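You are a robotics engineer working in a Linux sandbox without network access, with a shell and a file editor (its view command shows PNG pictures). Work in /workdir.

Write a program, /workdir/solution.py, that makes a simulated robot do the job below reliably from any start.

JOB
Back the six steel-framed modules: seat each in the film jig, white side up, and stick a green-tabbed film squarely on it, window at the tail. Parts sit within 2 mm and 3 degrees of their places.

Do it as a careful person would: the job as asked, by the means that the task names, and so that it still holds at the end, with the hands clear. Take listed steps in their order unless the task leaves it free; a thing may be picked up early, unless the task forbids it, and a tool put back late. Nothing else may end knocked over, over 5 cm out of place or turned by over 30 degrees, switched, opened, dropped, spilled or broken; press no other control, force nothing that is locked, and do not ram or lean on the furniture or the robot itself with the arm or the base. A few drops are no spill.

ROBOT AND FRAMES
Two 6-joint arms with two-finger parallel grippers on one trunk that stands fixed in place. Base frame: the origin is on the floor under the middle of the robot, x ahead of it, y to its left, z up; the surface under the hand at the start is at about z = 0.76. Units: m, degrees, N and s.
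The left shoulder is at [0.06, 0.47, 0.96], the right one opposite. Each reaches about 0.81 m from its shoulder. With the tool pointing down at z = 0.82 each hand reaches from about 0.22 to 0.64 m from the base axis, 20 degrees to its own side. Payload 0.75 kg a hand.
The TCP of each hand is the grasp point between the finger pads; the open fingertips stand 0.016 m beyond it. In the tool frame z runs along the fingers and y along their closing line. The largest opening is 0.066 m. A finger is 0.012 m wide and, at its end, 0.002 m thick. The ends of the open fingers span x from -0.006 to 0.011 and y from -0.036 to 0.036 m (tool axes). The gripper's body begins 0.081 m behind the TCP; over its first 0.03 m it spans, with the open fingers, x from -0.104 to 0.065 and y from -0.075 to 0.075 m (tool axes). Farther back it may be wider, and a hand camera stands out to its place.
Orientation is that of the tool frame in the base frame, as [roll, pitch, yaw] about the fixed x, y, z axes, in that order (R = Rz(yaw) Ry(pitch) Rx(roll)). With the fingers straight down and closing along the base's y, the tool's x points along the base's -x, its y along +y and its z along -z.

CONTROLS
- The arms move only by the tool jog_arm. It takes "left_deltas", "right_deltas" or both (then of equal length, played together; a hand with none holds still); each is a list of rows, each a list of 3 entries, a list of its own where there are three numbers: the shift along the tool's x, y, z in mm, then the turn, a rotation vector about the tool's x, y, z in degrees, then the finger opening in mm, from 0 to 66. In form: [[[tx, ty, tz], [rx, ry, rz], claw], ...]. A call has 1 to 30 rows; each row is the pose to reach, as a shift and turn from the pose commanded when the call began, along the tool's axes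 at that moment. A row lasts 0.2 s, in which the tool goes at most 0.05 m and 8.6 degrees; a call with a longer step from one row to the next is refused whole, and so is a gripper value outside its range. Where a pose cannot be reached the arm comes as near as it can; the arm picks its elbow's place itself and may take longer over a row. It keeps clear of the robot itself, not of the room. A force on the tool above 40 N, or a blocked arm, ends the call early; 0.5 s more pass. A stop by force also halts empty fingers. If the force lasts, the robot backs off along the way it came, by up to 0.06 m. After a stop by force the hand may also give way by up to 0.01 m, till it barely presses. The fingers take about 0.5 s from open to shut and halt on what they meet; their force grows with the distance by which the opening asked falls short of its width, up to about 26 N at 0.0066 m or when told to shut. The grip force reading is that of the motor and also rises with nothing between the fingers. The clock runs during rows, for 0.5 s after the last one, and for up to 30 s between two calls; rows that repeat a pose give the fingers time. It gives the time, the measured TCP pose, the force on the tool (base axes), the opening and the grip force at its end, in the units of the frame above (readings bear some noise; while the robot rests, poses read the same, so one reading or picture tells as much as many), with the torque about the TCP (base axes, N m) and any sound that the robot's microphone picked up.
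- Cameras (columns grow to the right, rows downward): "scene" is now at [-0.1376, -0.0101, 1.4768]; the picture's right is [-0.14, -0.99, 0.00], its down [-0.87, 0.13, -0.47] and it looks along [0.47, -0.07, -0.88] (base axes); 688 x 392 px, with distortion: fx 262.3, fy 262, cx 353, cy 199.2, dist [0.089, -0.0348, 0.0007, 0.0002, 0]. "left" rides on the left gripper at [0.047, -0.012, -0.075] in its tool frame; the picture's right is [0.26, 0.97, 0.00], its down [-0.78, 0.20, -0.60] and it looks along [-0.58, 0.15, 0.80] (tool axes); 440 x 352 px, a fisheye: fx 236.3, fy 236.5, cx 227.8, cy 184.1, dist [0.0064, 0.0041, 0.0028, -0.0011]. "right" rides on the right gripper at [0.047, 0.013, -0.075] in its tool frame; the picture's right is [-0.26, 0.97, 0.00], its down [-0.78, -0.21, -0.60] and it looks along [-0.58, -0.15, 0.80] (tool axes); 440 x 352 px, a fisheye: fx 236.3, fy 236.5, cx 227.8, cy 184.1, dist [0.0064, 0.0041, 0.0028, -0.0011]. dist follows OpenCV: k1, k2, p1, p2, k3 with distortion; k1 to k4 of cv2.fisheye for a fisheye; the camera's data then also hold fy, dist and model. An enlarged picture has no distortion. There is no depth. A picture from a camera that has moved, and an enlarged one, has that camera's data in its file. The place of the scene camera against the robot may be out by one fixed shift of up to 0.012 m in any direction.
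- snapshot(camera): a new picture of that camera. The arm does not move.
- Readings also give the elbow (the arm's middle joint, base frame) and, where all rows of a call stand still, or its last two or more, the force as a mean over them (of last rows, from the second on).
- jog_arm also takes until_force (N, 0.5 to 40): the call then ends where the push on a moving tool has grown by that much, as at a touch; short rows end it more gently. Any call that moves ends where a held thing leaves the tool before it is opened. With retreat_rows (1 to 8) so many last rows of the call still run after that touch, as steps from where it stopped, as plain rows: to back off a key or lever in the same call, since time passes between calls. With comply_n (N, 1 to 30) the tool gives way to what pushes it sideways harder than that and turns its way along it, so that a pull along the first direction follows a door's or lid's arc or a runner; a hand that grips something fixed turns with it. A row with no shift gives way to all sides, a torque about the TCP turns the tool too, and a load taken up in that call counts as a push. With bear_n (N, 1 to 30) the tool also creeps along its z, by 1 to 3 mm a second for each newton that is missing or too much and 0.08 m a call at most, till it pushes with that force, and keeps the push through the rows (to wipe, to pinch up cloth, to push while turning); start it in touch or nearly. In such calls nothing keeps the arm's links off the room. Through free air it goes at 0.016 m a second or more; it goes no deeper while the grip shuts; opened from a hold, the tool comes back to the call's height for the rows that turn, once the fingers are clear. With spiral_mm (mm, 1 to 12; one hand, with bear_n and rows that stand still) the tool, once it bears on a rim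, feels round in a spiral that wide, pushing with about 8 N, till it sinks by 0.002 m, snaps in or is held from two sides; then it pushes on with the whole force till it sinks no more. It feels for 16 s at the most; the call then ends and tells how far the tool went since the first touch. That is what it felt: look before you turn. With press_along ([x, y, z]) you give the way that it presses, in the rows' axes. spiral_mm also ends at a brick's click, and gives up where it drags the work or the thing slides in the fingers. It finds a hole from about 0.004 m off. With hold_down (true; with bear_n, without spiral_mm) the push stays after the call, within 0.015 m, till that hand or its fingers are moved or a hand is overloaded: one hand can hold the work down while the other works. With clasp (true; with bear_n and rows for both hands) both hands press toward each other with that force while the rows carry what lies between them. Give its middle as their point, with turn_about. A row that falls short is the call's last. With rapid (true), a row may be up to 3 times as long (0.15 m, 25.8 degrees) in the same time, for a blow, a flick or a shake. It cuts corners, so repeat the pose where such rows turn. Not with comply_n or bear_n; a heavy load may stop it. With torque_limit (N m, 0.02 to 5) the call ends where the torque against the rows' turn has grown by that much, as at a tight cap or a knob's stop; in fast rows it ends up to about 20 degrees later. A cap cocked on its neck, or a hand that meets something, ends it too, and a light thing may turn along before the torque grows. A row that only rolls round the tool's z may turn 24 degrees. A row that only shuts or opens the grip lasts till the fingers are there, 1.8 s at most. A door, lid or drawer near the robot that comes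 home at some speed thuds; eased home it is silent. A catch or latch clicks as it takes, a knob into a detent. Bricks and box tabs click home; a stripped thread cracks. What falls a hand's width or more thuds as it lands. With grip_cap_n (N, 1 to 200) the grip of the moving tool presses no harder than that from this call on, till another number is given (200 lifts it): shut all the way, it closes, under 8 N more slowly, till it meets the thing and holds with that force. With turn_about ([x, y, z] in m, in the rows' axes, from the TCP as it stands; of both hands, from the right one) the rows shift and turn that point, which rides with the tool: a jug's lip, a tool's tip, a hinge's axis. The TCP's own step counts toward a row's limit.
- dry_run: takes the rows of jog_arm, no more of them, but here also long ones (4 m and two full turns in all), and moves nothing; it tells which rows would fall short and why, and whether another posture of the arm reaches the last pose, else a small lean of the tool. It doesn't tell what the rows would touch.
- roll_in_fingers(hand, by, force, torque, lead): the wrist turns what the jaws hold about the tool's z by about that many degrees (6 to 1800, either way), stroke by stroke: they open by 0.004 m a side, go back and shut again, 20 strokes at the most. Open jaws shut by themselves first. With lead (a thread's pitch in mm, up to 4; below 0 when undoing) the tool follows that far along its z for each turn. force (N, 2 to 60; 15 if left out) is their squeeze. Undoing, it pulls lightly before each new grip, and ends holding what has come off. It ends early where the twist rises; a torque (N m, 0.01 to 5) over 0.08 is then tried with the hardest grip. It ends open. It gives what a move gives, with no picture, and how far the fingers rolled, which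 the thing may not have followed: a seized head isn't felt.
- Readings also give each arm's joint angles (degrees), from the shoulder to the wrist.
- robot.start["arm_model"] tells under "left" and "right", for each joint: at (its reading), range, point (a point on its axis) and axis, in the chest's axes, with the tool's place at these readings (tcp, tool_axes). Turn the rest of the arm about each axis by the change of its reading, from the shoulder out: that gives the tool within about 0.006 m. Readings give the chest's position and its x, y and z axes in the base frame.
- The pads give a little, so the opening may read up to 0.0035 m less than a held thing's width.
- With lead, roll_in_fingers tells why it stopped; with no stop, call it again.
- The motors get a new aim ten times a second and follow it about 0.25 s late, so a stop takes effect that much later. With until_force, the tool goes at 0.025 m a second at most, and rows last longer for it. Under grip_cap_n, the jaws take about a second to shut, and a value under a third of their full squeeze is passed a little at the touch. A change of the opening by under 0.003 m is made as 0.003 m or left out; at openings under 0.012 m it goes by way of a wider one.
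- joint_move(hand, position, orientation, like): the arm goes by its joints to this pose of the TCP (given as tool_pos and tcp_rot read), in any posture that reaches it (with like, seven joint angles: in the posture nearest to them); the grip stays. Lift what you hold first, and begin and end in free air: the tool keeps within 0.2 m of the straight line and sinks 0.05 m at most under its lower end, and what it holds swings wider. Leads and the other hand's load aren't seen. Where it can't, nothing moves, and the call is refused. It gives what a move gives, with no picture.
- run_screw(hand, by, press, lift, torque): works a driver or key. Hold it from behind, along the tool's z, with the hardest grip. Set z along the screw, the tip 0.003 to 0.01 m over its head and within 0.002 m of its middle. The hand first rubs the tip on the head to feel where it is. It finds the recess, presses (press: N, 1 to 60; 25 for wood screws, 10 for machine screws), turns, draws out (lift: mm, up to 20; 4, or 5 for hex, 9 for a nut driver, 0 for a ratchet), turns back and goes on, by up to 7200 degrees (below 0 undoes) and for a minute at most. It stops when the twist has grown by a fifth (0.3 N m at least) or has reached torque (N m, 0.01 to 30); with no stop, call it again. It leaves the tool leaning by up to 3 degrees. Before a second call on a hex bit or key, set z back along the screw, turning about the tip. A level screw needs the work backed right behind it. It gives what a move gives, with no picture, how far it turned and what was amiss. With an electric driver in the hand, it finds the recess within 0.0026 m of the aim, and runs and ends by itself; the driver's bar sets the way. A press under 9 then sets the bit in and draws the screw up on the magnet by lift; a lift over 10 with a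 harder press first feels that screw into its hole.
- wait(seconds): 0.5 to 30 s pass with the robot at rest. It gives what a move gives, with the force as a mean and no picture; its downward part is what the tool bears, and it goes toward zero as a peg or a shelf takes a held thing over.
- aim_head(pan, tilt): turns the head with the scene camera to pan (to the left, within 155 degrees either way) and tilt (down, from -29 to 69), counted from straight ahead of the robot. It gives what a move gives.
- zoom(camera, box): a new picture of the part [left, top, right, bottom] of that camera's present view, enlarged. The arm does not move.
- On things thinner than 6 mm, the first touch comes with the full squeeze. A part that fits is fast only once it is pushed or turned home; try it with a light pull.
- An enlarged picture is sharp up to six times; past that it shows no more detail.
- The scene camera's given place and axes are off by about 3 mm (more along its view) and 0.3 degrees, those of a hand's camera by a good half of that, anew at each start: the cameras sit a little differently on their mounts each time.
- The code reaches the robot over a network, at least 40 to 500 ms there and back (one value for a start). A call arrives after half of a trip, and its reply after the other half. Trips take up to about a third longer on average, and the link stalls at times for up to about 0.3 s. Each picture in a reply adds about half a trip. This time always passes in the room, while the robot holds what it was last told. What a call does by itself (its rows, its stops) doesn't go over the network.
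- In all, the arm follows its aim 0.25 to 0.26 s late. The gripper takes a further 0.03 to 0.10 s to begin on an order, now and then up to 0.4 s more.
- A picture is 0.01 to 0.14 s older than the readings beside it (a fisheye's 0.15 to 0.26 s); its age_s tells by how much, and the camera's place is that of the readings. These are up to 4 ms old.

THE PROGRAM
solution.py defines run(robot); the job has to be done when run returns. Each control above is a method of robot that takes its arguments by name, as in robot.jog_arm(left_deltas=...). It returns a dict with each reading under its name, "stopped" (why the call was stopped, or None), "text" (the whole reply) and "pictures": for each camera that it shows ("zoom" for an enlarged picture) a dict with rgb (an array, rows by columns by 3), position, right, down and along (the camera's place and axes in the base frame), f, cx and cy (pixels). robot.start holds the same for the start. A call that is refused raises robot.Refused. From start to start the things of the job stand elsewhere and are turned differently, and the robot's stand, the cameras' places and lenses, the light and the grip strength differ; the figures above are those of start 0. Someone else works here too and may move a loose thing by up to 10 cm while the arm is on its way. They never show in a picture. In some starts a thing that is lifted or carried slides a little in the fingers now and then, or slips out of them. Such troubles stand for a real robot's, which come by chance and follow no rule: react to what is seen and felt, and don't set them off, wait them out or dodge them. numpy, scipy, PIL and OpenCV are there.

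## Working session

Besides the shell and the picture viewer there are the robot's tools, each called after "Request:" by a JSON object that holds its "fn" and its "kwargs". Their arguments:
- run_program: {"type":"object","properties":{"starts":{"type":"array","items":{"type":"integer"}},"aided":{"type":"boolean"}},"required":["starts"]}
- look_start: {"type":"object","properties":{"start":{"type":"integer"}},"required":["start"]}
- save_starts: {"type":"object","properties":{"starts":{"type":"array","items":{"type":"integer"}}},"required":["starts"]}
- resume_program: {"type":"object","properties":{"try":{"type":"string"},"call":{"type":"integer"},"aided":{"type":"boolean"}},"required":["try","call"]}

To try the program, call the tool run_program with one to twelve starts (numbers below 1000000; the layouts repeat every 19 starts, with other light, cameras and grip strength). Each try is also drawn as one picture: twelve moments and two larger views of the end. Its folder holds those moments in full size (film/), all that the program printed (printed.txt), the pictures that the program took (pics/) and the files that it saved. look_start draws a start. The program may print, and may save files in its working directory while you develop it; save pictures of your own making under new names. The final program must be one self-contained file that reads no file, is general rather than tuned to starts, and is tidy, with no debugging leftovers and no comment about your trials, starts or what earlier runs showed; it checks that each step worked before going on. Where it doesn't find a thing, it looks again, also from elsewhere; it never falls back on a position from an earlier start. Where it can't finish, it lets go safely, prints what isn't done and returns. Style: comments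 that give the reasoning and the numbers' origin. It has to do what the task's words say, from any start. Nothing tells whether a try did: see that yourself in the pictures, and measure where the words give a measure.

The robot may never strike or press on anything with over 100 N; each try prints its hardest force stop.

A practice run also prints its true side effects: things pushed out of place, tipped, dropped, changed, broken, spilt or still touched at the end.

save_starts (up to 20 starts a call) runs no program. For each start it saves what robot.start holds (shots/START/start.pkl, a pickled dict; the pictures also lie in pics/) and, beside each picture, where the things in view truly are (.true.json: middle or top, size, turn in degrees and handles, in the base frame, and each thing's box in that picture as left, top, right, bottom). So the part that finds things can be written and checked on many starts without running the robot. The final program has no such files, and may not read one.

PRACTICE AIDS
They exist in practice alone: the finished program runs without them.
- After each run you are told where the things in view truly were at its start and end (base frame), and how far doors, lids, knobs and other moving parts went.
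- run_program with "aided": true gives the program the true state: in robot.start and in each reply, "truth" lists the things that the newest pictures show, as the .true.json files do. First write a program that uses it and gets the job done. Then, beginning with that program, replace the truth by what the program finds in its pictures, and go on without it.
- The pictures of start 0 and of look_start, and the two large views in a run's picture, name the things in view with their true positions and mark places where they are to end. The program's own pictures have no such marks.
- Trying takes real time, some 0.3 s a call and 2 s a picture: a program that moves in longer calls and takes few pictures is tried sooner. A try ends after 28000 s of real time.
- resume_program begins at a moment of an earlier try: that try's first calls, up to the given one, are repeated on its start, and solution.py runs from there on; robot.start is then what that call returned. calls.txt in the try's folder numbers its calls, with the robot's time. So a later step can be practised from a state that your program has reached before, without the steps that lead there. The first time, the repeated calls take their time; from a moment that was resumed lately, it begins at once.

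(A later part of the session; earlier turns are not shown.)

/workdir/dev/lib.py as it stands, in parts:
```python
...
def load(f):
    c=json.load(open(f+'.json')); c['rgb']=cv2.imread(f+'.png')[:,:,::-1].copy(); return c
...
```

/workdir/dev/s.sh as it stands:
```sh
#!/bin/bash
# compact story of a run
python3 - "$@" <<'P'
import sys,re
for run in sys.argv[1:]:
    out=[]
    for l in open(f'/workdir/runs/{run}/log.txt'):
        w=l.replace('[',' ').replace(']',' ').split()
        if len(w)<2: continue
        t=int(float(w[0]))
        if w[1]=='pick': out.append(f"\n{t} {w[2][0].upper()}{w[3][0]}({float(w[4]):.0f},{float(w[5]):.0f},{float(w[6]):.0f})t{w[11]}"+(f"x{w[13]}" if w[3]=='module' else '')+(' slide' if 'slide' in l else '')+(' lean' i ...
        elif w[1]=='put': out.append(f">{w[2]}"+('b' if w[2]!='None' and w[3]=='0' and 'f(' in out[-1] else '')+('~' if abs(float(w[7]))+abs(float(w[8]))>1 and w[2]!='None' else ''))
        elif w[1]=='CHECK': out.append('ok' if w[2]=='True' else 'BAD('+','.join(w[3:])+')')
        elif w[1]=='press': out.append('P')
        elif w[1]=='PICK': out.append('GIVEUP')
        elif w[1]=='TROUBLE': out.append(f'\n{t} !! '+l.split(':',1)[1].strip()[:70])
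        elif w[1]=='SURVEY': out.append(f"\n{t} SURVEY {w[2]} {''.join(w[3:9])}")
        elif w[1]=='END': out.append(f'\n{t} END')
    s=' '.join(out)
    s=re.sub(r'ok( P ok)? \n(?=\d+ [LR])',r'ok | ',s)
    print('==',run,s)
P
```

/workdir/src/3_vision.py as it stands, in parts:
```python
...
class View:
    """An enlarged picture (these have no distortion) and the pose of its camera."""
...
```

Request:
{"fn": "run_program", "kwargs": {"starts": [21,31,26,20,35,30]}}

```text
start 21: the program ran to its end; ended at 10 s after 14 calls; force stops 0; side effects: none; picture: runs/028_start21/film.png
truly, at the start (base frame, m): steel-framed module middle [0.513, 0.331, 0.779], turned -5.0 degrees; green-tabbed film middle [0.524, -0.259, 0.784], turned 0.0 degrees; steel-framed module middle [0.51, 0.247, 0.779], turned -4.0 degrees; green-tabbed film middle [0.524, -0.322, 0.784], turned 0.0 degrees; steel-framed module middle [0.509, 0.164, 0.779], turned 1.0 degrees; green-tabbed film middle [0.509, -0.47, 0.769], turned -46.0 degrees; steel-framed module middle [0.619, 0.34, 0.779], turned 179.0 degrees; green-tabbed film middle [0.612, -0.259, 0.784], turned 0.0 degrees; steel-framed module middle [0.617, 0.257, 0.779], turned 175.0 degrees; green-tabbed film middle [0.612, -0.322, 0.784], turned 0.0 degrees; steel-framed module middle [0.615, 0.173, 0.779], turned 178.0 degrees; green-tabbed film middle [0.611, -0.44, 0.779], turned -91.0 degrees; module holder middle [0.564, 0.252, 0.768], turned -92.0 degrees
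truly, at the end (base frame, m): steel-framed module middle [0.513, 0.331, 0.779], turned -5.0 degrees; green-tabbed film middle [0.524, -0.259, 0.784], turned 0.0 degrees; steel-framed module middle [0.51, 0.247, 0.779], turned -4.0 degrees; green-tabbed film middle [0.524, -0.322, 0.784], turned 0.0 degrees; steel-framed module middle [0.509, 0.164, 0.779], turned 1.0 degrees; green-tabbed film middle [0.509, -0.47, 0.769], turned -46.0 degrees; steel-framed module middle [0.619, 0.34, 0.779], turned 179.0 degrees; green-tabbed film middle [0.612, -0.259, 0.784], turned 0.0 degrees; steel-framed module middle [0.617, 0.257, 0.779], turned 175.0 degrees; green-tabbed film middle [0.612, -0.322, 0.784], turned 0.0 degrees; steel-framed module middle [0.615, 0.173, 0.779], turned 178.0 degrees; green-tabbed film middle [0.611, -0.44, 0.779], turned -91.0 degrees; spent liner middle [0.6, 0.541, 0.761], its own corners [[0.676, 0.424, 0.762], [0.692, 0.645, 0.763], [0.524, 0.657, 0.76], [0.508, 0.436, 0.765]], 100% lying open; spent liner middle [0.609, 0.529, 0.761], its own corners [[0.608, 0.389, 0.763], [0.744, 0.565, 0.762], [0.611, 0.667, 0.77], [0.475, 0.492, 0.76]], 100% lying open; module holder middle [0.564, 0.252, 0.768], turned -92.0 degrees; spent liner middle [0.625, 0.515, 0.76], its own corners [[0.664, 0.381, 0.76], [0.743, 0.588, 0.761], [0.586, 0.649, 0.761], [0.507, 0.441, 0.76]], 100% lying open
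Not done: the jig was not found, so no module is backed.

start 31: the program ran to its end; ended at 1134 s after 840 calls; force stops 0; side effects: none; picture: runs/028_start31/film.png
truly, at the start (base frame, m): steel-framed module middle [0.49, 0.387, 0.779], turned -4.0 degrees; green-tabbed film middle [0.481, -0.173, 0.783], turned 116.0 degrees; steel-framed module middle [0.489, 0.303, 0.779], turned -3.0 degrees; green-tabbed film middle [0.524, -0.272, 0.784], turned 0.0 degrees; steel-framed module middle [0.489, 0.22, 0.779], turned 2.0 degrees; green-tabbed film middle [0.476, -0.368, 0.784], turned 103.0 degrees; steel-framed module middle [0.596, 0.399, 0.779], turned -180.0 degrees; green-tabbed film middle [0.612, -0.209, 0.784], turned 0.0 degrees; steel-framed module middle [0.596, 0.315, 0.779], turned 176.0 degrees; green-tabbed film middle [0.612, -0.272, 0.784], turned 0.0 degrees; steel-framed module middle [0.595, 0.231, 0.779], turned 179.0 degrees; green-tabbed film middle [0.604, -0.404, 0.777], turned 165.0 degrees; module holder middle [0.543, 0.309, 0.768], turned -90.0 degrees; tweezer leaf middle [0.732, 0.022, 0.767], turned to 5.0 degrees (shut 5.0, open 0.0); plastic tweezers middle [0.732, 0.028, 0.762], turned 90.0 degrees; gel pick-up stick middle [0.732, 0.155, 0.822], turned 90.0 degrees
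truly, at the end (base frame, m): steel-framed module middle [0.518, 0.082, 0.784], turned 0.0 degrees; green-tabbed film middle [0.613, 0.088, 0.795], turned 0.0 degrees; steel-framed module middle [0.624, -0.006, 0.784], turned 0.0 degrees; green-tabbed film middle [0.507, 0.089, 0.795], turned 0.0 degrees; steel-framed module middle [0.624, 0.082, 0.784], turned 0.0 degrees; green-tabbed film middle [0.507, 0.001, 0.795], turned 0.0 degrees; steel-framed module middle [0.624, -0.094, 0.784], turned 0.0 degrees; green-tabbed film middle [0.615, -0.088, 0.795], turned 0.0 degrees; steel-framed module middle [0.518, -0.094, 0.784], turned 0.0 degrees; green-tabbed film middle [0.613, 0.001, 0.795], turned 0.0 degrees; steel-framed module middle [0.518, -0.006, 0.784], turned 0.0 degrees; green-tabbed film middle [0.509, -0.087, 0.795], turned 0.0 degrees; module holder middle [0.543, 0.309, 0.768], turned -90.0 degrees; spent liner middle [0.6, 0.591, 0.761], its own corners [[0.676, 0.474, 0.762], [0.692, 0.696, 0.763], [0.524, 0.708, 0.76], [0.508, 0.486, 0.765]], 100% lying open; spent liner middle [0.609, 0.579, 0.761], its own corners [[0.608, 0.44, 0.763], [0.744, 0.615, 0.762], [0.61, 0.717, 0.77], [0.475, 0.542, 0.76]], 100% lying open; spent liner middle [0.625, 0.565, 0.76], its own corners [[0.663, 0.432, 0.76], [0.743, 0.639, 0.761], [0.586, 0.699, 0.761], [0.507, 0.492, 0.76]], 100% lying open
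truly, parts that move: tweezer leaf turns from 5 (shut) to 0 (open) degrees: 5 at the start, 5 to 5 on the way, 5 at the end
the module in nest 4 does not seem to be seated; looking again
the film in nest 5 does not seem to be seated; looking again
the module in nest 1 does not seem to be seated; looking again
a film is not where it was seen; looking again
All six modules are seated and backed.

start 26: the program ran to its end; ended at 1056 s after 803 calls; force stops 2, the hardest at 40 N; side effects: none; picture: runs/028_start26/film.png
truly, at the start (base frame, m): steel-framed module middle [0.447, 0.462, 0.779], turned -5.0 degrees; green-tabbed film middle [0.431, -0.052, 0.783], turned 9.0 degrees; steel-framed module middle [0.445, 0.379, 0.779], turned -4.0 degrees; green-tabbed film middle [0.474, -0.172, 0.784], turned 0.0 degrees; steel-framed module middle [0.443, 0.295, 0.779], turned 1.0 degrees; green-tabbed film middle [0.469, -0.264, 0.784], turned 92.0 degrees; steel-framed module middle [0.554, 0.471, 0.779], turned 179.0 degrees; green-tabbed film middle [0.62, -0.053, 0.783], turned 48.0 degrees; steel-framed module middle [0.552, 0.388, 0.779], turned 175.0 degrees; green-tabbed film middle [0.562, -0.172, 0.784], turned 0.0 degrees; steel-framed module middle [0.549, 0.304, 0.779], turned 178.0 degrees; green-tabbed film middle [0.562, -0.235, 0.784], turned 0.0 degrees; module holder middle [0.498, 0.383, 0.768], turned -92.0 degrees; gel pick-up stick middle [0.682, 0.255, 0.822], turned 90.0 degrees; fresh backing film middle [0.661, 0.335, 0.761], turned 88.0 degrees; picker stand middle [0.682, 0.255, 0.777], turned 90.0 degrees
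truly, at the end (base frame, m): steel-framed module middle [0.574, 0.006, 0.784], turned 0.0 degrees; green-tabbed film middle [0.563, 0.188, 0.795], turned 0.0 degrees; steel-framed module middle [0.468, 0.006, 0.784], turned 0.0 degrees; green-tabbed film middle [0.564, 0.1, 0.795], turned 0.0 degrees; steel-framed module middle [0.468, 0.182, 0.784], turned 0.0 degrees; green-tabbed film middle [0.563, 0.012, 0.795], turned 0.0 degrees; steel-framed module middle [0.574, 0.094, 0.784], turned 0.0 degrees; green-tabbed film middle [0.458, 0.189, 0.795], turned 0.0 degrees; steel-framed module middle [0.574, 0.182, 0.784], turned 0.0 degrees; green-tabbed film middle [0.457, 0.1, 0.795], turned 1.0 degrees; steel-framed module middle [0.468, 0.094, 0.784], turned 0.0 degrees; green-tabbed film middle [0.458, 0.012, 0.795], turned 0.0 degrees; module holder middle [0.498, 0.383, 0.768], turned -92.0 degrees; spent liner middle [0.559, 0.679, 0.761], its own corners [[0.558, 0.54, 0.763], [0.694, 0.715, 0.762], [0.56, 0.817, 0.77], [0.425, 0.642, 0.76]], 100% lying open; spent liner middle [0.55, 0.691, 0.761], its own corners [[0.626, 0.574, 0.762], [0.642, 0.795, 0.763], [0.474, 0.808, 0.76], [0.458, 0.586, 0.765]], 100% lying open; spent liner middle [0.575, 0.665, 0.76], its own corners [[0.613, 0.532, 0.76], [0.693, 0.739, 0.761], [0.536, 0.799, 0.761], [0.457, 0.592, 0.76]], 100% lying open
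truly, parts that move: tweezer leaf turns from 5 (shut) to 0 (open) degrees: 5 at the start, 5 to 5 on the way, 5 at the end
the film is not in the fingers as it should be; looking again
stopped in row 5 (right hand): the force on the tool passed its limit at 40 N (the readings are from after the stop); the commanded pose is now the measured one; looking again
a film is not where it was seen; looking again
All six modules are seated and backed.

start 20: the program ran to its end; ended at 728 s after 624 calls; force stops 0; side effects: none; picture: runs/028_start20/film.png
truly, at the start (base frame, m): steel-framed module middle [0.346, 0.277, 0.779], turned -4.0 degrees; green-tabbed film middle [0.362, -0.287, 0.784], turned -106.0 degrees; steel-framed module middle [0.346, 0.193, 0.779], turned -2.0 degrees; green-tabbed film middle [0.374, -0.372, 0.784], turned 0.0 degrees; steel-framed module middle [0.346, 0.11, 0.779], turned 2.0 degrees; green-tabbed film middle [0.315, -0.488, 0.783], turned 10.0 degrees; steel-framed module middle [0.453, 0.289, 0.779], turned -180.0 degrees; green-tabbed film middle [0.462, -0.309, 0.784], turned 0.0 degrees; steel-framed module middle [0.452, 0.205, 0.779], turned 176.0 degrees; green-tabbed film middle [0.462, -0.372, 0.784], turned 0.0 degrees; steel-framed module middle [0.452, 0.121, 0.779], turned 179.0 degrees; green-tabbed film middle [0.462, -0.435, 0.784], turned 0.0 degrees; module holder middle [0.399, 0.199, 0.768], turned -90.0 degrees; gel pick-up stick middle [0.582, 0.055, 0.822], turned 90.0 degrees; fresh backing film middle [0.561, 0.135, 0.761], turned 88.0 degrees; fresh backing film middle [0.564, 0.207, 0.761], turned 88.0 degrees
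truly, at the end (base frame, m): steel-framed module middle [0.346, 0.277, 0.779], turned -4.0 degrees; green-tabbed film middle [0.362, -0.287, 0.784], turned -106.0 degrees; steel-framed module middle [0.368, -0.194, 0.784], turned 0.0 degrees; green-tabbed film middle [0.359, -0.187, 0.795], turned 0.0 degrees; steel-framed module middle [0.474, -0.194, 0.784], turned 0.0 degrees; green-tabbed film middle [0.315, -0.488, 0.783], turned 10.0 degrees; steel-framed module middle [0.377, -0.065, 0.791], turned 1.0 degrees; green-tabbed film middle [0.465, -0.187, 0.795], turned 0.0 degrees; steel-framed module middle [0.474, -0.018, 0.784], turned 0.0 degrees; green-tabbed film middle [0.463, -0.011, 0.795], turned 0.0 degrees; steel-framed module middle [0.368, -0.106, 0.784], turned 0.0 degrees; green-tabbed film middle [0.462, -0.435, 0.784], turned 0.0 degrees; spent liner middle [0.45, 0.491, 0.761], its own corners [[0.526, 0.374, 0.762], [0.542, 0.595, 0.763], [0.374, 0.607, 0.76], [0.358, 0.386, 0.765]], 100% lying open; spent liner middle [0.459, 0.479, 0.761], its own corners [[0.458, 0.339, 0.763], [0.594, 0.515, 0.762], [0.461, 0.617, 0.77], [0.325, 0.442, 0.76]], 100% lying open; spent liner middle [0.475, 0.465, 0.76], its own corners [[0.514, 0.331, 0.76], [0.593, 0.538, 0.761], [0.436, 0.599, 0.761], [0.357, 0.391, 0.76]], 100% lying open; module holder middle [0.399, 0.199, 0.768], turned -90.0 degrees
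truly, parts that move: tweezer leaf turns from 5 (shut) to 0 (open) degrees: 5 at the start, 5 to 5 on the way, 5 at the end
the module in nest 3 does not seem to be seated; looking again
stopped in row 7 (right hand): the held thing left the tool; the commanded pose is now the measured one; looking again
the module in nest 1 does not seem to be seated; looking again
Not done: nest 2 has no film, nest 3 has no module, nest 5 has no module

start 35: the program ran to its end; ended at 1152 s after 764 calls; force stops 0; side effects: none; picture: runs/028_start35/film.png
truly, at the start (base frame, m): steel-framed module middle [0.408, 0.265, 0.779], turned -5.0 degrees; green-tabbed film middle [0.371, -0.269, 0.783], turned 57.0 degrees; steel-framed module middle [0.406, 0.181, 0.779], turned -4.0 degrees; green-tabbed film middle [0.424, -0.372, 0.784], turned 0.0 degrees; steel-framed module middle [0.404, 0.098, 0.779], turned 1.0 degrees; green-tabbed film middle [0.378, -0.457, 0.783], turned 149.0 degrees; steel-framed module middle [0.515, 0.275, 0.779], turned 179.0 degrees; green-tabbed film middle [0.539, -0.274, 0.784], turned -94.0 degrees; steel-framed module middle [0.513, 0.191, 0.779], turned 175.0 degrees; green-tabbed film middle [0.512, -0.372, 0.784], turned 0.0 degrees; steel-framed module middle [0.51, 0.107, 0.779], turned 178.0 degrees; green-tabbed film middle [0.529, -0.479, 0.784], turned 11.0 degrees; module holder middle [0.46, 0.186, 0.768], turned -92.0 degrees; gel pick-up stick middle [0.632, 0.055, 0.822], turned 90.0 degrees; fresh backing film middle [0.611, 0.135, 0.761], turned 88.0 degrees; picker stand middle [0.632, 0.055, 0.777], turned 90.0 degrees
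truly, at the end (base frame, m): steel-framed module middle [0.418, -0.194, 0.784], turned 0.0 degrees; green-tabbed film middle [0.407, -0.099, 0.795], turned 0.0 degrees; steel-framed module middle [0.524, -0.106, 0.784], turned 0.0 degrees; green-tabbed film middle [0.514, -0.011, 0.795], turned -1.0 degrees; steel-framed module middle [0.524, -0.018, 0.784], turned 0.0 degrees; green-tabbed film middle [0.408, -0.187, 0.795], turned 0.0 degrees; steel-framed module middle [0.524, -0.194, 0.784], turned 0.0 degrees; green-tabbed film middle [0.513, -0.1, 0.795], turned 0.0 degrees; steel-framed module middle [0.418, -0.106, 0.784], turned 0.0 degrees; green-tabbed film middle [0.513, -0.187, 0.795], turned 0.0 degrees; steel-framed module middle [0.418, -0.018, 0.784], turned 0.0 degrees; green-tabbed film middle [0.407, -0.011, 0.795], turned 0.0 degrees; spent liner middle [0.5, 0.491, 0.761], its own corners [[0.576, 0.374, 0.762], [0.592, 0.595, 0.763], [0.424, 0.608, 0.76], [0.408, 0.386, 0.765]], 100% lying open; spent liner middle [0.509, 0.479, 0.761], its own corners [[0.508, 0.34, 0.763], [0.644, 0.515, 0.762], [0.51, 0.617, 0.77], [0.375, 0.442, 0.76]], 100% lying open; spent liner middle [0.525, 0.465, 0.76], its own corners [[0.564, 0.331, 0.76], [0.643, 0.539, 0.761], [0.486, 0.599, 0.761], [0.407, 0.392, 0.76]], 100% lying open; module holder middle [0.46, 0.186, 0.768], turned -92.0 degrees
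truly, parts that move: tweezer leaf turns from 5 (shut) to 0 (open) degrees: 5 at the start, 5 to 5 on the way, 5 at the end
All six modules are seated and backed.

start 30: the program ran to its end; ended at 858 s after 703 calls; force stops 0; side effects: none; picture: runs/028_start30/film.png
truly, at the start (base frame, m): steel-framed module middle [0.415, 0.469, 0.779], turned -3.0 degrees; green-tabbed film middle [0.424, -0.109, 0.784], turned 0.0 degrees; steel-framed module middle [0.415, 0.386, 0.779], turned -2.0 degrees; green-tabbed film middle [0.424, -0.172, 0.784], turned 0.0 degrees; steel-framed module middle [0.415, 0.302, 0.779], turned 2.0 degrees; green-tabbed film middle [0.394, -0.285, 0.784], turned 107.0 degrees; steel-framed module middle [0.521, 0.482, 0.779], turned -179.0 degrees; green-tabbed film middle [0.512, -0.109, 0.784], turned 0.0 degrees; steel-framed module middle [0.521, 0.399, 0.779], turned 177.0 degrees; green-tabbed film middle [0.512, -0.172, 0.784], turned 0.0 degrees; steel-framed module middle [0.521, 0.314, 0.779], turned 179.0 degrees; green-tabbed film middle [0.526, -0.253, 0.784], turned -28.0 degrees; module holder middle [0.468, 0.392, 0.768], turned -90.0 degrees; gel pick-up stick middle [0.632, 0.255, 0.822], turned 90.0 degrees; fresh backing film middle [0.611, 0.335, 0.761], turned 88.0 degrees; picker stand middle [0.632, 0.255, 0.777], turned 90.0 degrees
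truly, at the end (base frame, m): steel-framed module middle [0.418, 0.006, 0.784], turned 0.0 degrees; green-tabbed film middle [0.514, 0.189, 0.795], turned 0.0 degrees; steel-framed module middle [0.418, 0.094, 0.784], turned 0.0 degrees; green-tabbed film middle [0.407, 0.188, 0.795], turned 0.0 degrees; steel-framed module middle [0.524, 0.006, 0.784], turned 0.0 degrees; green-tabbed film middle [0.407, 0.101, 0.795], turned 0.0 degrees; steel-framed module middle [0.418, 0.182, 0.784], turned 0.0 degrees; green-tabbed film middle [0.513, 0.012, 0.795], turned 0.0 degrees; steel-framed module middle [0.524, 0.182, 0.784], turned 0.0 degrees; green-tabbed film middle [0.514, 0.1, 0.795], turned 0.0 degrees; steel-framed module middle [0.524, 0.094, 0.784], turned 0.0 degrees; green-tabbed film middle [0.408, 0.013, 0.795], turned 0.0 degrees; module holder middle [0.468, 0.392, 0.768], turned -90.0 degrees; fresh backing film middle [0.614, 0.407, 0.761], turned 88.0 degrees; spent liner middle [0.509, 0.679, 0.761], its own corners [[0.508, 0.539, 0.763], [0.644, 0.715, 0.762], [0.511, 0.817, 0.77], [0.375, 0.642, 0.76]], 100% lying open; fresh backing film middle [0.617, 0.479, 0.761], turned 88.0 degrees
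truly, parts that move: tweezer leaf turns from 5 (shut) to 0 (open) degrees: 5 at the start, 5 to 5 on the way, 5 at the end
stopped in row 8 (left hand): the held thing left the tool; the commanded pose is now the measured one; looking again
stopped in row 25 (left hand): the held thing left the tool; the commanded pose is now the measured one; looking again
the module in nest 3 does not seem to be seated; looking again
the film in nest 4 does not seem to be seated; looking again
All six modules are seated and backed.
```

```bash
cd /workdir; dev/s.sh 028_start31 028_start26 028_start20 028_start30 | cut -c1-700; ls runs/028_start21/pics
```

```text
== 028_start31 
3 SURVEY 12 (0,0,0,0,0,0) 
52 Lm(477,223,780)t40x12 >5 ok | 92 Lm(476,307,781)t45x1 >4~ ok | 133 Lm(476,391,782)t-10x7 >2 ok | 177 Lm(605,392,778)t-0x5 >None 
214 Lm(475,391,780)t34x11 >1 ok | 272 Rm(506,-2,785)t40x12 >3 BAD(-0.5,0.4,-1.1,-0.9,-2.9,-0.8) 
322 !! the module in nest 4 does not seem to be seated 
338 SURVEY 12 (0,0,1,1,1,1) 
338 Lm(604,307,779)t-0x5 >None 
382 Lm(475,307,780)t27x4 >1 ok | 442 Rf(612,-211,773)t34 >3 ok | 512 Rf(524,-274,774)t45 >2 ok | 605 Rf(610,-273,776)t45 >4~ ok P BAD(-0.7,0.2,1.7,-0.1,2.6,1.3) 
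661 !! the film in nest 5 does not seem to be seated 
675 SURVEY 12 (0,1,2,2,2,1) 
675 Rf(478,-175,776)t-0 slide >0b 
739 Lf(507,-89,782)t40 >5 ok | 811 Rm(506,-2,785)t27x10 >0 BAD(-1.,-0.3,0.1,2.6,-0.1,0.8) 
861 !! the module in nest 1 does not seem to be seated 
877 SURVEY 12 (1,0,2,2,2,2) 
877 Lm(605,224,777)t20x1 >None 
929 Lm(478,224,781)t-30x5 >1 ok | 979 Rf(601,-402,770)t-0 
986 !! a film is not where it was seen 
996 SURVEY 12 (1,1,2,2,2,2) 
996 Rf(535,-455,768)t10 >0 ok | 1057 Rf(476,-371,773)t20 slide >1 ok P ok 
1133 SURVEY 12 (2,2,2,2,2,2) 
1133 END
== 028_start26 
3 SURVEY 12 (0,0,0,0,0,0) 
48 Lm(439,303,782)t10x2 >2 ok | 80 Lm(570,384,780)t10x7 >5 ok | 122 Lm(567,300,780)t-0x5 >1 ok | 173 Lm(573,468,779)t20x8 >4 ok | 225 Lf(440,-49,775)t20 slide 
260 !! the film is not in the fingers as it should be 
287 SURVEY 12 (0,1,1,0,1,1) 
287 Lf(425,-47,775)t20 slide >5 ok | 353 Lm(441,387,782)t-10x7 >0 ok | 404 Rf(484,-170,773)t10 >None 
447 Lf(483,-113,774)t40 >4 ok | 509 Rf(571,-169,774)t34 >1 ok | 587 Rf(573,-233,773)t20 >0 ok | 664 Rf(629,-51,784)t10 slide lean 
685 !! stopped in row 5 (right hand): the force on the tool passed its limit  
701 SURVEY 12 (2,2,1,0,2,2) 
701 Lm(447,473,779)t-0x5 >None 
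748 Lm(439,303,779)t40x12 >3 ok | 811 Rf(478,-261,775)t34 >3 ok | 896 Rf(617,-55,785)t-20 slide lean 
908 !! a film is not where it was seen 
921 SURVEY 12 (2,2,1,2,2,2) 
921 Rf(618,-56,788)t-0 slide lean >None 
983 Lf(483,-114,774)t40 >2 ok P ok 
1054 SURVEY 12 (2,2,2,2,2,2) 
1054 END
== 028_start20 
3 SURVEY 12 (0,0,0,0,0,0) 
44 Lm(331,117,780)t10x7 >2 BAD(1.5,-2.6,2.,-9.6,2.7,5.7) 
83 !! the module in nest 3 does not seem to be seated 
97 SURVEY 12 (0,0,0,0,0,0) 
97 Rm(359,-13,784)t-0x5 >3 ok | 145 Lm(459,201,778)t27x10 >5 ok | 187 Lm(458,117,779)t-0x5 >2 ok | 236 Rm(353,-10,785)t27x10 >1 ok | 290 Lm(331,201,781)t-0x5 >2 ok | 332 Rm(353,-10,785)t27x10 >4 ok | 382 Lm(460,285,778)t27x10 >2 ok | 435 Rm(354,-10,785)t-0x5 >0 
457 !! stopped in row 7 (right hand): the held thing left the tool; the comma 
466 SURVEY 12 (0,1,0,1,1,1) 
466 Rf(460,-308,773)t10 >3 ok | 520 Rm(460,-98,785)t10x7 >0 BAD(5.3,3.1,7.2,-0.5,-0.4,-0.2) 
564 !! the module in nest 1 does not seem to be seated 
578 SURVEY 12 (0,1,0,2,0,1) 
578 Rm(362,-184,788)t20x1 >0 ok | 615 Rf(372,-371,773)t20 >0 ok | 666 Rf(458,-370,775)t20 >5 ok P ok 
726 SURVEY 12 (2,1,0,2,0,2) 
726 END
== 028_start30 
3 SURVEY 12 (0,0,0,0,0,0) 
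44 Lm(526,307,779)t10x7 >4 ok | 85 Lm(398,306,781)t40x12 >3 ok | 120 Lm(525,391,780)t10x7 >5 ok | 170 Lm(399,392,779)t10x2 >1 
195 !! stopped in row 8 (left hand): the held thing left the tool; the comman 
202 SURVEY 12 (0,0,0,1,1,1) 
202 Lm(419,348,782)t10x7 >1 ok | 247 Lm(399,476,779)t10x2 >2 ok | 284 Lm(525,475,780)t10x7 >0 
309 !! stopped in row 25 (left hand): the held thing left the tool; the comma 
317 SURVEY 12 (0,1,1,1,1,1) 
317 Lm(402,187,785)t27x10 >0 ok | 364 Lm(536,255,784)t34x-2 >2 BAD(-0.6,-0.1,-0.5,2.5,1.9,0.) 
411 !! the module in nest 3 does not seem to be seated 
420 SURVEY 12 (1,1,1,1,1,1) 
420 Rf(507,-110,774)t27 >3 ok P BAD(-0.4,0.3,1.5,1.2,-0.2,0.) 
484 !! the film in nest 4 does not seem to be seated 
495 SURVEY 12 (1,1,1,2,1,1) 
495 Lf(418,-110,775)t34 >5 ok | 560 Rf(507,-173,773)t45 >4 ok | 630 Rf(418,-173,775)t45 >2 ok | 703 Rf(389,-287,774)t27 slide >1 ok | 780 Rf(521,-254,774)t10 slide >0 ok P ok 
857 SURVEY 12 (2,2,2,2,2,2) 
857 END
000_left.json
000_left.png
000_right.json
000_right.png
000_scene.json
000_scene.png
004_scene.json
004_scene.png
005_zoom.json
005_zoom.png
006_zoom.json
006_zoom.png
008_scene.json
008_scene.png
009_zoom.json
009_zoom.png
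010_zoom.json
010_zoom.png
012_scene.json
012_scene.png
013_zoom.json
013_zoom.png
014_zoom.json
014_zoom.png
```

```bash
cd /workdir && cat > /tmp/a.py <<'E'
import sys; sys.path.insert(0,'/workdir/dev')
from t11 import *
v=View(load('runs/028_start21/pics/005_zoom')); v2=View(load('runs/028_start21/pics/006_zoom'))
a=np.hstack([v.rgb[:,:,::-1],np.dstack([v.colours['orange']*255]*3)]); b=np.hstack([v2.rgb[:,:,::-1],np.dstack([v2.colours['orange']*255]*3)])
w=min(a.shape[1],b.shape[1]); cv2.imwrite('/tmp/m.png',np.vstack([a[:,:w],b[:,:w]]).astype(np.uint8))
E
python3 /tmp/a.py
```

```text
(no output)
```

View /tmp/m.png

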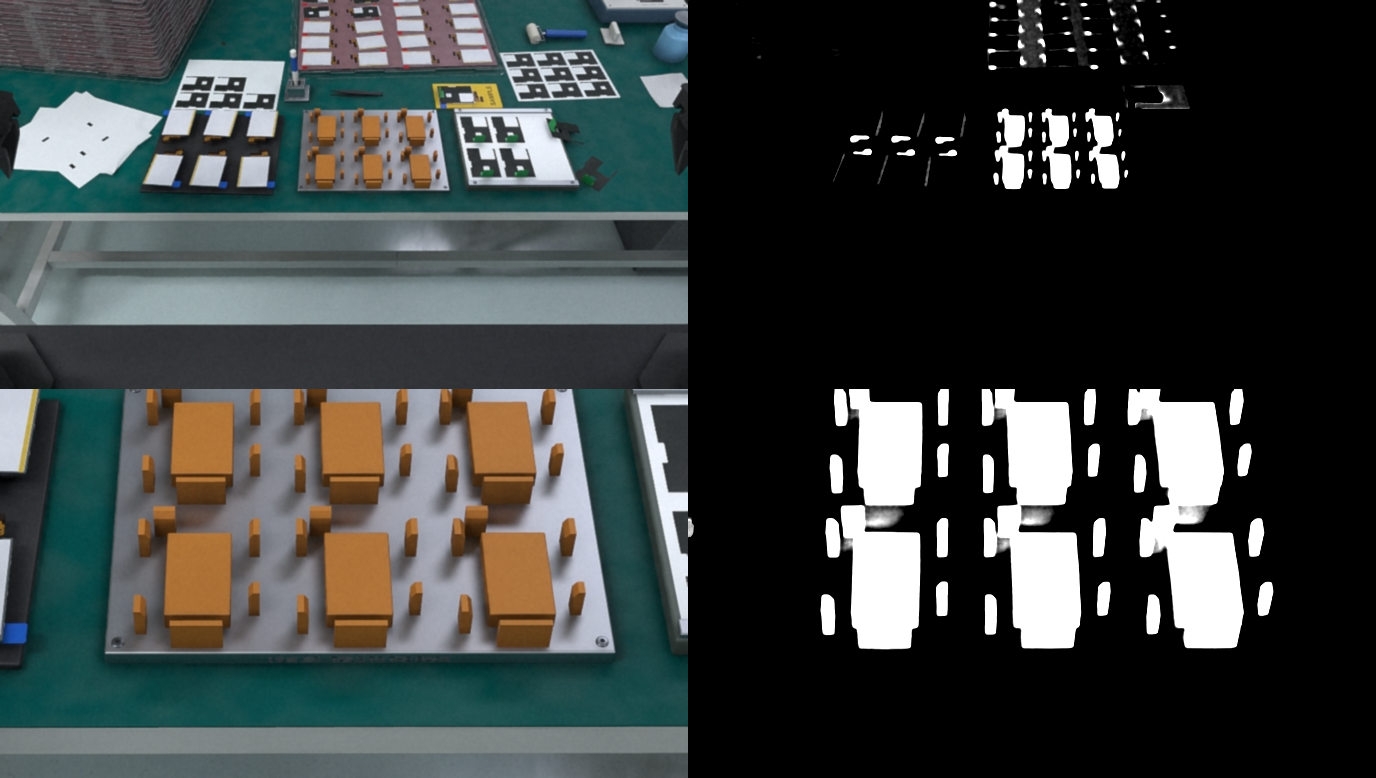

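```bash
cd /workdir && awk '$1>=435 && $1<=467' runs/028_start20/log.txt | cut -c1-170; grep -A6 SURVEY runs/028_start20/log.txt | tail -8 | cut -c1-120; ls runs/028_start20/*survey* | tail -4
```

```text
 435.4  pick right module [354.2 -10.3 785.4   0.4  -0.2   0.4] tilt -0 x 5  
 443.9       travel right [ 362.6  -10.4  842.9  179.6    0.2 -179.6] [-0.8 -1.5 -1.3] q [56.4 32.1 47.9 -0.8 74.2 59.9]
 443.9     sight module 0.76 1238 m0.86 off [-0.9 -0.9 -0.9  1.   0.6 -0.1] now [353.8 -10.9 784.8   1.3   0.4   0.3] tip moved [0.4 0.3 0.4] o064
 446.0       line   [0.5 0.  1.5] turn 1.0 F [-2.  -3.1  3.3]
 446.0     sight module 0.71 1161 m0.86 off [ 0.1 -0.5 -0.3 -0.5 -0.2 -0. ] now [353.8 -11.3 784.5   0.8   0.2   0.2] tip moved [0. 0. 0.] o065
 448.7       line T [0.4 1.3 1.7] turn 0.9 F [-0.1  0.2  3.6]
 450.6       grip 45 53.8 29.7 F [4.3 5.5 7.5]
 452.7       line T [-1.1 -1.  -3.1] turn 0.2 F [ 6.2  8.8 -5.5]
 454.2       line   [-0.6 -0.8 -3.7] turn 0.0 F [ 3.9  5.6 -5. ]
 454.2     held 0.63 898 m0.86 w 53.8 29.9 slip [-0.1  1.4  0.4 -0.   0.1 -0.4] 
 454.2  put 0 0 [ 353.9 -186.2  785.     0.     0.     0. ]
 457.1    STOP stopped in row 7 (right hand): the held thing left the tool; the commanded pose is now the measured one DRY every row is in reach
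 457.1 TROUBLE <run_path>.Trouble: stopped in row 7 (right hand): the held thing left the tool; the commanded pose is now the measured one
 458.9       line   [1.4 2.1 8.5] turn 0.9 F [ 1.1  2.3 -5. ]
 465.4       travel right [ 297.5 -446.3 1030.2  179.3    0.1 -176.1] [1.1 0.2 3.7] q [  4.2 101.6 106.6   0.7  83.8   4.5]
 466.2      lies module True 0.53 m0.42 [ 0.3 -0.3  0.   0.4 -0.1 -0.1]
 466.2      lies module True 0.82 m0.95 [-0.1 -0.4 -0.   1.  -0.  -0. ]
 466.2      lies module True 0.87 m0.91 [ 0.7  0.   0.   0.7 -0.2  0.5]
 466.2      lies module True 0.70 m0.68 [ 0.7 -0.3  0.   0.6  0.  -0.1]
 466.2 SURVEY 12 (0, 1, 0, 1, 1, 1) spots [12, 48] cpu 3.3 jig [406.8 -98.2 782.    0.    0.    0. ] tall [array([ 762.7, -671. ,  845. ]), array([ 752.8, -630.4,  845. ]
 466.2       module [367.5 -57.4 784.7   0.2  -1.7   1.1]
 466.2       module [330.7 284.3 782.7   0.5  -0.2  -3.7]
 466.2       film [ 459.5 -307.8  772.9    0.1   -0.     0.1]
 466.2       film [ 458.3 -370.2  774.6    0.3    0.2    0. ]
 466.2       film [ 459.6 -434.2  773.     0.1    0.1   -0. ]
 466.2       film [ 358.4 -285.2  774.4   -0.     0.5 -105.3]
 466.2       film [ 371.6 -371.3  772.6   -0.1    0.4   -0.1]
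 466.2       film [ 310.5 -485.6  775.3   -0.1   -0.7    9.5]
 466.2  pick right film [ 459.5 -307.8  772.9    0.1   -0.     0.1] tilt 10 x -35  
--
 726.0 SURVEY 12 (2, 1, 0, 2, 0, 2) spots [12, 48] cpu 2.5 jig [406.8 -98.2 782.    0.    0.    0. ] tall [array([ 762.7
 726.0       module [367.  -57.4 785.5   0.1  -1.6   1.1]
 726.0       module [331.1 284.6 782.    0.6  -0.3  -3.7]
 726.0       film [ 459.3 -434.   773.4    0.1    0.2   -0. ]
 726.0       film [ 358.9 -285.5  773.6    0.     0.5 -105.3]
 726.0       film [ 310.4 -485.6  775.4   -0.    -0.7    9.6]
 726.0 END cpu 64
runs/028_start20/o087_survey.jpg
runs/028_start20/o113_survey.jpg
runs/028_start20/o114_survey.jpg
runs/028_start20/o115_survey.jpg
```

```bash
cd /workdir && awk '($1>=225 && $1<=262)||($1>=664 && $1<=690)||($1>=896 && $1<=909)||($1>=921 && $1<=960)' runs/028_start26/log.txt | grep -v "lies\|^ *[0-9.]* *\(film\|module\) \[" | cut -c1-175 | sed 's/  */ /g'
```

```text
 225.0 line [ 0.2 -2.2 2.1] turn 0.7 F [11.2 -9. -3.7]
 225.0 jig True 0.85 1299 tip moved [ 0.2 -0.1 -0.2] [0. 0. 0.] o030
 225.0 sight module 0.66 1120 m0.82 off [ 0.2 -0.2 0.3 0.1 -0.3 -0. ] now [572.4 102.6 785.3 0.1 -0.3 0.1] tip moved [0. 0. 0.] o031
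 225.0 CHECK True [ 0.2 -0.2 0.3 0.1 -0.3 -0. ]
 225.0 pick left film [439.6 -49.4 774.6 -0.4 -0.8 8.9] tilt 20 x -35 slide [-21.3 21.2] 
 243.8 travel left [ 402.2 -39.7 842.2 -179.1 -20.4 -81.5] [-1.3 0.9 0.3] q [ -52.8 32.8 51.1 -14.5 53.5 -148.3]
 243.8 sight film 0.79 789 m0.79 off [ 1.2 -0.4 -0.2 0.3 0.2 0.2] now [440.2 -49.5 774.5 -0.1 -0.6 9. ] tip moved [-0.5 0.1 0.1] o032
 246.2 line [-0.1 -0.7 0.6] turn 0.2 F [-8.1 12.1 1.4]
 246.2 sight film 0.78 719 m0.67 off [ 0. 0.3 -0.3 -0.2 -0.1 -0. ] now [440.2 -49.2 774.3 -0.3 -0.8 9. ] tip moved [0. 0. 0.] o033
 249.3 line T [ 0.2 -0.6 1.6] turn 0.3 F [-1.4 2.6 2.5]
 251.4 grip 0 0.0 32.7 F [-8. 9.3 1.7]
 254.9 line T [6.6 1.5 3.2] turn 0.8 F [ 10.2 -11.1 -5.1]
 256.8 line T [-0.7 -0.6 2.7] turn 0.2 F [ 1.3 -2.2 -2. ]
 259.0 line T [ 0. -0.4 0.2] turn 0.3 F [ 4.6 -5.2 -5.9]
 260.7 line [-0.2 -0.6 1.4] turn 0.5 F [ 3.7 -5.8 -4.6]
 260.7 held 0.02 20 m-0.06 w 0.0 25.7 slip [-0.8 -0.2 -2.8 3.5 2.3 -1.4] o034
 260.7 TROUBLE <run_path>.Trouble: the film is not in the fingers as it should be
 664.0 pick right film [628.7 -51.2 784.5 -0.1 -17.4 47.9] tilt 10 x -35 slide [-74.1 -74.4] lean
 673.3 travel right [ 590.9 -78.6 841.8 -162.4 -9.6 -45.1] [-1. 0.3 -1.2] q [ 38.6 19.8 26.3 -6.4 64.7 -89.4]
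 673.3 sight film 0.64 690 m0.68 off [-4.3 -0.7 -0. 1. 0.7 -0.3] now [628.7 -51.7 773.5 0.8 1.1 47.8] tip moved [1.1 1.7 0.1] o085
 675.8 line [-2.4 -1.9 -2.6] turn 0.7 F [-12.2 -9. 1.6]
 677.3 line [-1.2 -0.7 -2.1] turn 1.0 F [ 2.2 0.7 -0.1]
 677.3 sight film 0.60 665 m0.61 off [-0.1 0.1 0.3 -0.2 -0. 0. ] now [628.5 -51.6 773.7 0.6 1.1 47.8] tip moved [0. 0. 0.] o086
 679.1 line [-0.7 -0.1 -0.3] turn 0.2 F [-15.3 -11.9 0.8]
 681.8 line T [-0. 0.6 -2.2] turn 0.2 F [2.3 2.3 2.7]
 683.9 grip 0 1.4 33.0 F [11.6 9.9 2.6]
 685.7 STOP stopped in row 5 (right hand): the force on the tool passed its limit at 40 N (the readings are from after the stop); the commanded pose is now the measured one
 685.7 TROUBLE <run_path>.Trouble: stopped in row 5 (right hand): the force on the tool passed its limit at 40 N (the readings are from after the stop); the commanded pose is 
 687.4 STOP stopped in row 5 (right hand): the force on the tool passed its limit at 40 N (the readings are from after the stop); the commanded pose is now the measured one
 689.7 grip 66.0 65.5 0.1 F [8. 7.5 2.2]
 896.7 pick right film [616.8 -55.4 785.4 0.1 -11.6 49.2] tilt -20 x -35 slide [-60. -60.2] lean
 905.9 travel right [583.2 -82.9 848.4 167.7 19.5 135. ] [-0.5 1.1 -0.1] q [ 42. 17.6 21.2 -17.3 72.6 93.8]
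 905.9 sight film 0.45 612 m0.30 off [ 2.3 -3. -3.8 0. -0.2 -0.3] now [619.7 -54.9 775.2 0.1 0.2 49. ] tip moved [-1.2 0.1 1.3] o110
 908.6 line [-0.6 -0.1 0.1] turn 1.0 F [0.5 1.6 3.5]
 908.6 sight film 0.45 605 m0.27 off [-0.1 -0. -0.2 0.1 -0.1 0. ] now [619.6 -55. 775. 0.2 0.1 49.1] tip moved [0. 0. 0.] o111
 908.6 TROUBLE <run_path>.Trouble: a film is not where it was seen
 921.2 SURVEY 12 (2, 2, 1, 2, 2, 2) spots [12, 48] cpu 1.4 jig [519.2 102.7 782. 0. 0. 0.1] tall [array([ 785.6, -332.9, 845. ]), array([ 793.1, -573.7, 845. ]), ar
 921.2 pick right film [617.5 -56.3 787.7 0. -17.7 49.3] tilt -0 x -35 slide [-63.5 -63.8] lean
 933.6 travel right [590.6 -93.7 845.2 162.3 -0. 139.3] [-0.4 -1.5 -1.5] q [33.7 22. 29.8 6.5 64.8 78.6]
 933.6 sight film 0.50 657 m0.46 off [ 0.6 -1.2 -1.7 0. -0.2 -0.1] now [619.5 -55.1 775.3 0.1 0.2 49.2] tip moved [-0.4 0.1 0.5] o115
 936.1 line [-1.3 -1.1 -3.1] turn 0.6 F [-3.6 -2.7 2.2]
 937.6 line [-1.4 -0.5 -2.5] turn 0.6 F [ 0.6 -0.3 -2.9]
 937.6 sight film 0.46 609 m0.43 off [-0.1 0.2 0.2 0.3 0.1 -0. ] now [619.3 -55. 775.5 0.4 0.2 49.2] tip moved [0. 0. 0.] o116
 940.5 line T [-0.7 0.1 -1.8] turn 0.5 F [-3.6 -2.5 2.8]
 942.5 grip 0 2.2 33.3 F [2.2 2.2 4.7]
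 950.9 line T [0.2 1. 0.4] turn 0.2 F [10. 7.1 -3.4]
 952.4 line T [-0.5 -0.3 0.3] turn 0.3 F [-4.7 -2.1 0.4]
 954.7 line T [-0.7 0.1 -1.9] turn 0.2 F [ 3.9 3.6 -5.6]
 956.3 line [-1.3 -0.1 -1.9] turn 0.1 F [ 3.9 2.2 -4.6]
 956.3 held 0.92 751 m0.56 w 0.0 32.6 slip [-0.7 0.2 0.1 0.1 -0.8 0.1] 
 956.3 put None 0 [ 482.9 -111.3 774.7 -0. -0.2 0.1]
```

```bash
cd /workdir && python3 - <<'E'
import cv2,numpy as np
fs=['o033_see','o034_held','o086_see','o111_see']
ims=[cv2.resize(cv2.imread(f'runs/028_start26/{f}.jpg'),(620,560),interpolation=cv2.INTER_AREA) for f in fs]
cv2.imwrite('/tmp/m.png',np.vstack([np.hstack(ims[:2]),np.hstack(ims[2:])]))
E
```

```text
(no output)
```

View /tmp/m.png

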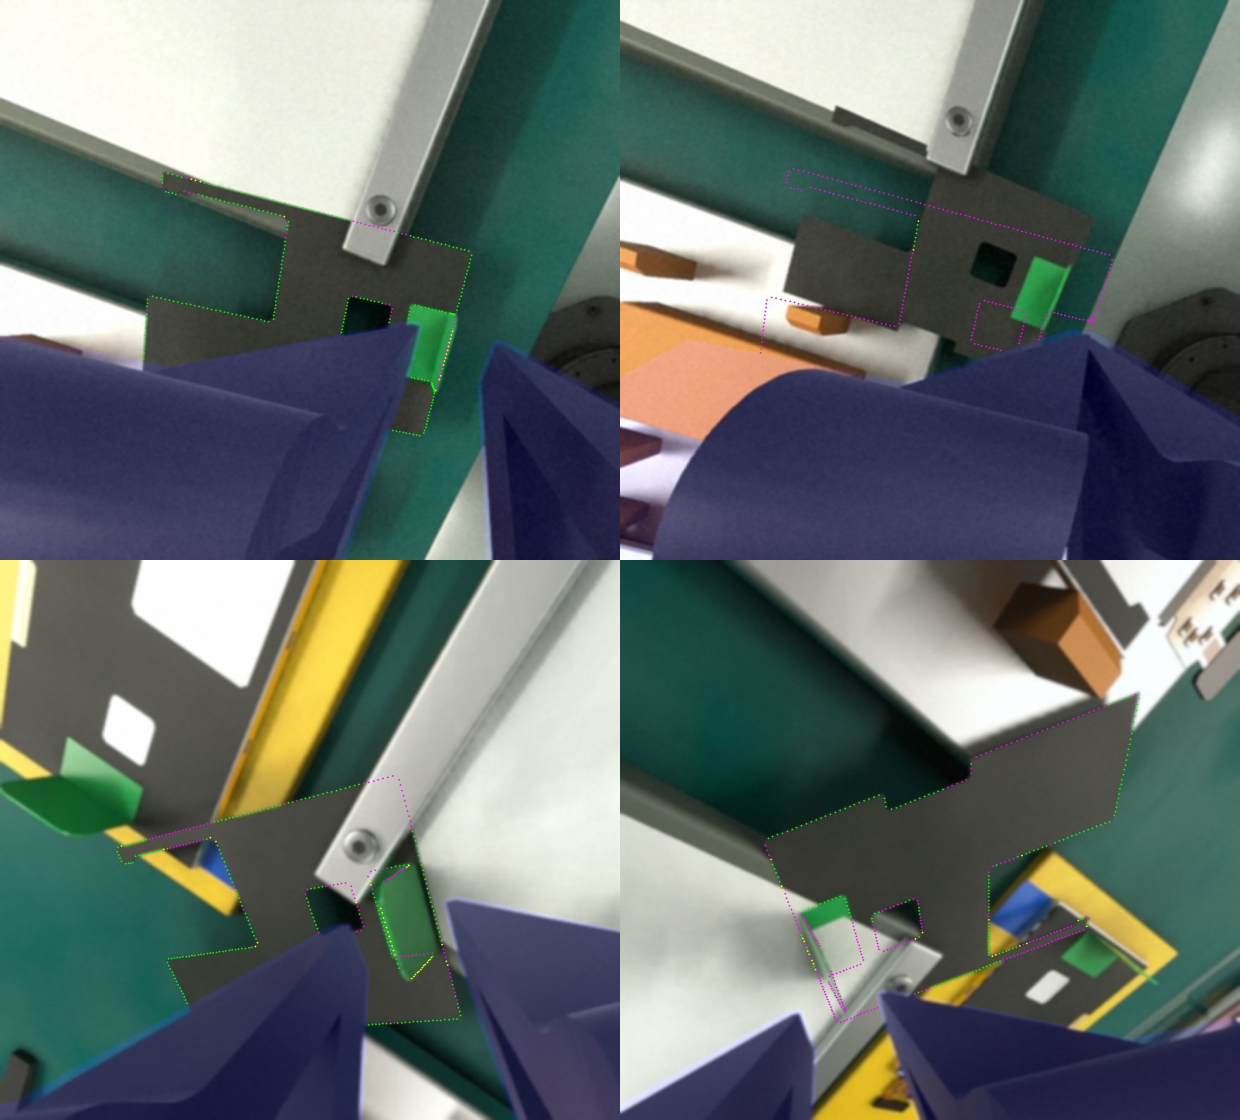

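```bash
cd /workdir && awk '($1>=60 && $1<=84)||($1>=536 && $1<=565)' runs/028_start20/log.txt | grep -v "lies\|^ *[0-9.]* *\(film\|module\) \[" | cut -c1-175 | sed 's/  */ /g'; awk '($1>=176 && $1<=196)' runs/028_start30/log.txt | grep "held\|grip\|STOP"| cut -c1-150 | sed 's/  */ /g'
```

```text
 61.5 grip 45 53.8 29.2 F [-3.9 2.6 2.8]
 63.3 line T [ 0.1 -1.1 -0.2] turn 0.4 F [ 4. -5.9 -5.6]
 64.8 line [-0.8 0.4 -1. ] turn 0.2 F [ 1.7 -1.8 -5.9]
 64.8 held 0.74 1033 m0.89 w 53.8 28.7 slip [-1. 1.2 -0.2 0.1 -0.2 0.1] 
 64.8 put 2 0 [353.7 -10.2 785. 0. 0. 0. ]
 67.9 travel left [ 353.8 -10.3 828.8 -179.2 -9.4 0. ] [-2. 0. -1.3] q [-61.3 30.3 47.2 8.6 69.2 112.6]
 67.9 held 0.59 1007 m0.66 w 53.8 29.3 slip [ 0. -0. 0.1 -0.2 0.3 0.1] 
 67.9 jig True 0.89 693 tip moved [-1.7 0.8 0.1] [-0.2 0.2 0.1] o010
 69.8 line [-1.8 1.6 -1.3] turn 0.6 F [-4.4 8.1 1.9]
 71.1 line [-1.2 0.8 -1.4] turn 0.3 F [-4. 8. -2.5]
 71.1 held 0.63 884 m0.91 w 53.8 28.8 slip [-1.1 0.3 -1.8 -0. 0.7 0.2] o011
 71.1 jig True 0.78 1159 tip moved [-0.2 0.2 -0.1] [0.1 0. 0. ] o012
 72.6 line [-0.9 0.3 0. ] turn 0.4 F [-0.9 2.1 -4.7]
 74.7 line T [ 0.8 -2.8 6. ] turn 0.5 F [-6.4 9.7 9.9]
 76.4 line T [ 0.9 -3. 6. ] turn 0.4 F [-1.3 1.7 9.6]
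 78.0 line T [ 0.9 -2.9 6.1] turn 0.4 F [ 1.1 -3. 10.1]
 79.9 grip 66.0 65.8 0.0 F [ 0. -0.8 2.7]
 81.9 line T [-0.1 1.1 -2.9] turn 0.3 F [ 2.3 -5.3 -5.3]
 83.8 line [-1.3 0.8 -1.7] turn 0.3 F [ 5.8 -9.2 -4.1]
 83.8 jig True 0.87 1410 tip moved [-0.1 -0. -0. ] [ 0. -0. 0.] o013
 83.8 sight module 0.65 1093 m0.87 off [ 1.5 -2.6 2. -9.6 2.7 5.7] now [355.2 -12.8 787. -9.4 3.2 5.5] tip moved [0. 0. 0.] o014
 83.8 CHECK False [ 1.5 -2.6 2. -9.6 2.7 5.7]
 83.8 TROUBLE <run_path>.Trouble: the module in nest 3 does not seem to be seated
 537.4 line [-1.1 -0.7 0.5] turn 1.0 F [-6.7 -5.6 -0.3]
 539.9 line T [-1. -0.5 -1. ] turn 1.3 F [-5.1 -5.5 3.2]
 541.7 grip 45 53.8 28.7 F [-2.3 -2.2 5.5]
 543.6 line T [ 0.5 0.8 -1. ] turn 0.3 F [ 7.2 7.9 -4.8]
 545.0 line [-0.3 -0.7 -1. ] turn 0.2 F [ 7.2 7.1 -5.9]
 545.0 held 0.64 807 m0.73 w 53.8 29.2 slip [-2.9 0.4 -1.3 0. 0.4 0.1] o080
 545.0 put 0 0 [ 353.9 -186.2 785. 0. 0. 0. ]
 548.6 travel right [ 355.6 -186.8 829.9 178.9 -9.7 0.2] [ 0.8 -0.4 -0.8] q [ 47.1 58. 98.2 -12. 44.6 -121.5]
 548.6 held 0.69 1180 m0.69 w 53.8 28.6 slip [-0. 0.1 -0.1 -0.5 -0.1 -0.1] 
 548.6 jig True 0.85 464 tip moved [-1.3 -0.4 -0.1] [ 0.1 -0.3 -0.1] o081
 550.6 line [ 1.6 -0.6 0.6] turn 0.2 F [1.6 0.6 4.1]
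 551.8 line [ 0.7 -0.8 0.4] turn 0.2 F [ 1.2 0.8 -2.4]
 551.8 held 0.58 770 m0.73 w 53.8 28.5 slip [ 0. -0.1 0.2 0.5 0.4 0.2] 
 551.8 jig True 0.91 689 tip moved [-0.2 -0. 0.1] [0.1 0. 0. ] o082
 553.4 line [ 0.9 -0.7 2.8] turn 0.5 F [-4.6 -5.3 0.2]
 555.6 line T [2.5 0.9 6.5] turn 0.4 F [-6.7 -7.9 14.6]
 557.3 line T [3.1 1.6 6.5] turn 1.0 F [3.1 2. 9.4]
 559.0 line T [3.2 1.6 6.5] turn 0.8 F [-6.5 -7.2 15.7]
 560.8 grip 66.0 65.8 0.1 F [-0.8 -1.4 3.2]
 562.7 line T [-0.1 -0.9 -1.1] turn 0.2 F [ 1. 1. -6.1]
 564.6 line [0.9 0.2 1.1] turn 1.4 F [ 3.1 2.9 -5.5]
 564.6 jig True 0.77 1126 tip moved [-0. -0.4 -0.3] [0. 0. 0.] o083
 564.6 sight module 0.64 1151 m0.83 off [ 5.3 3.1 7.2 -0.5 -0.4 -0.2] now [ 359.2 -183.1 792.2 -0.5 -0.4 -0.2] tip moved [0. 0. 0.] o084
 564.6 CHECK False [ 5.3 3.1 7.2 -0.5 -0.4 -0.2]
 564.6 TROUBLE <run_path>.Trouble: the module in nest 1 does not seem to be seated
 189.3 grip 45 53.8 29.4 F [-2.2 0.8 3.8]
 192.7 held 0.77 1080 m0.88 w 53.8 29.3 slip [-0.6 -0.1 -0.5 0.1 0.2 0.1] 
 195.5 STOP stopped in row 8 (left hand): the held thing left the tool; the commanded pose is now the measured one DRY every row is in reach
 195.5 TROUBLE <run_path>.Trouble: stopped in row 8 (left hand): the held thing left the tool; the commanded pose is now the measured one
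```

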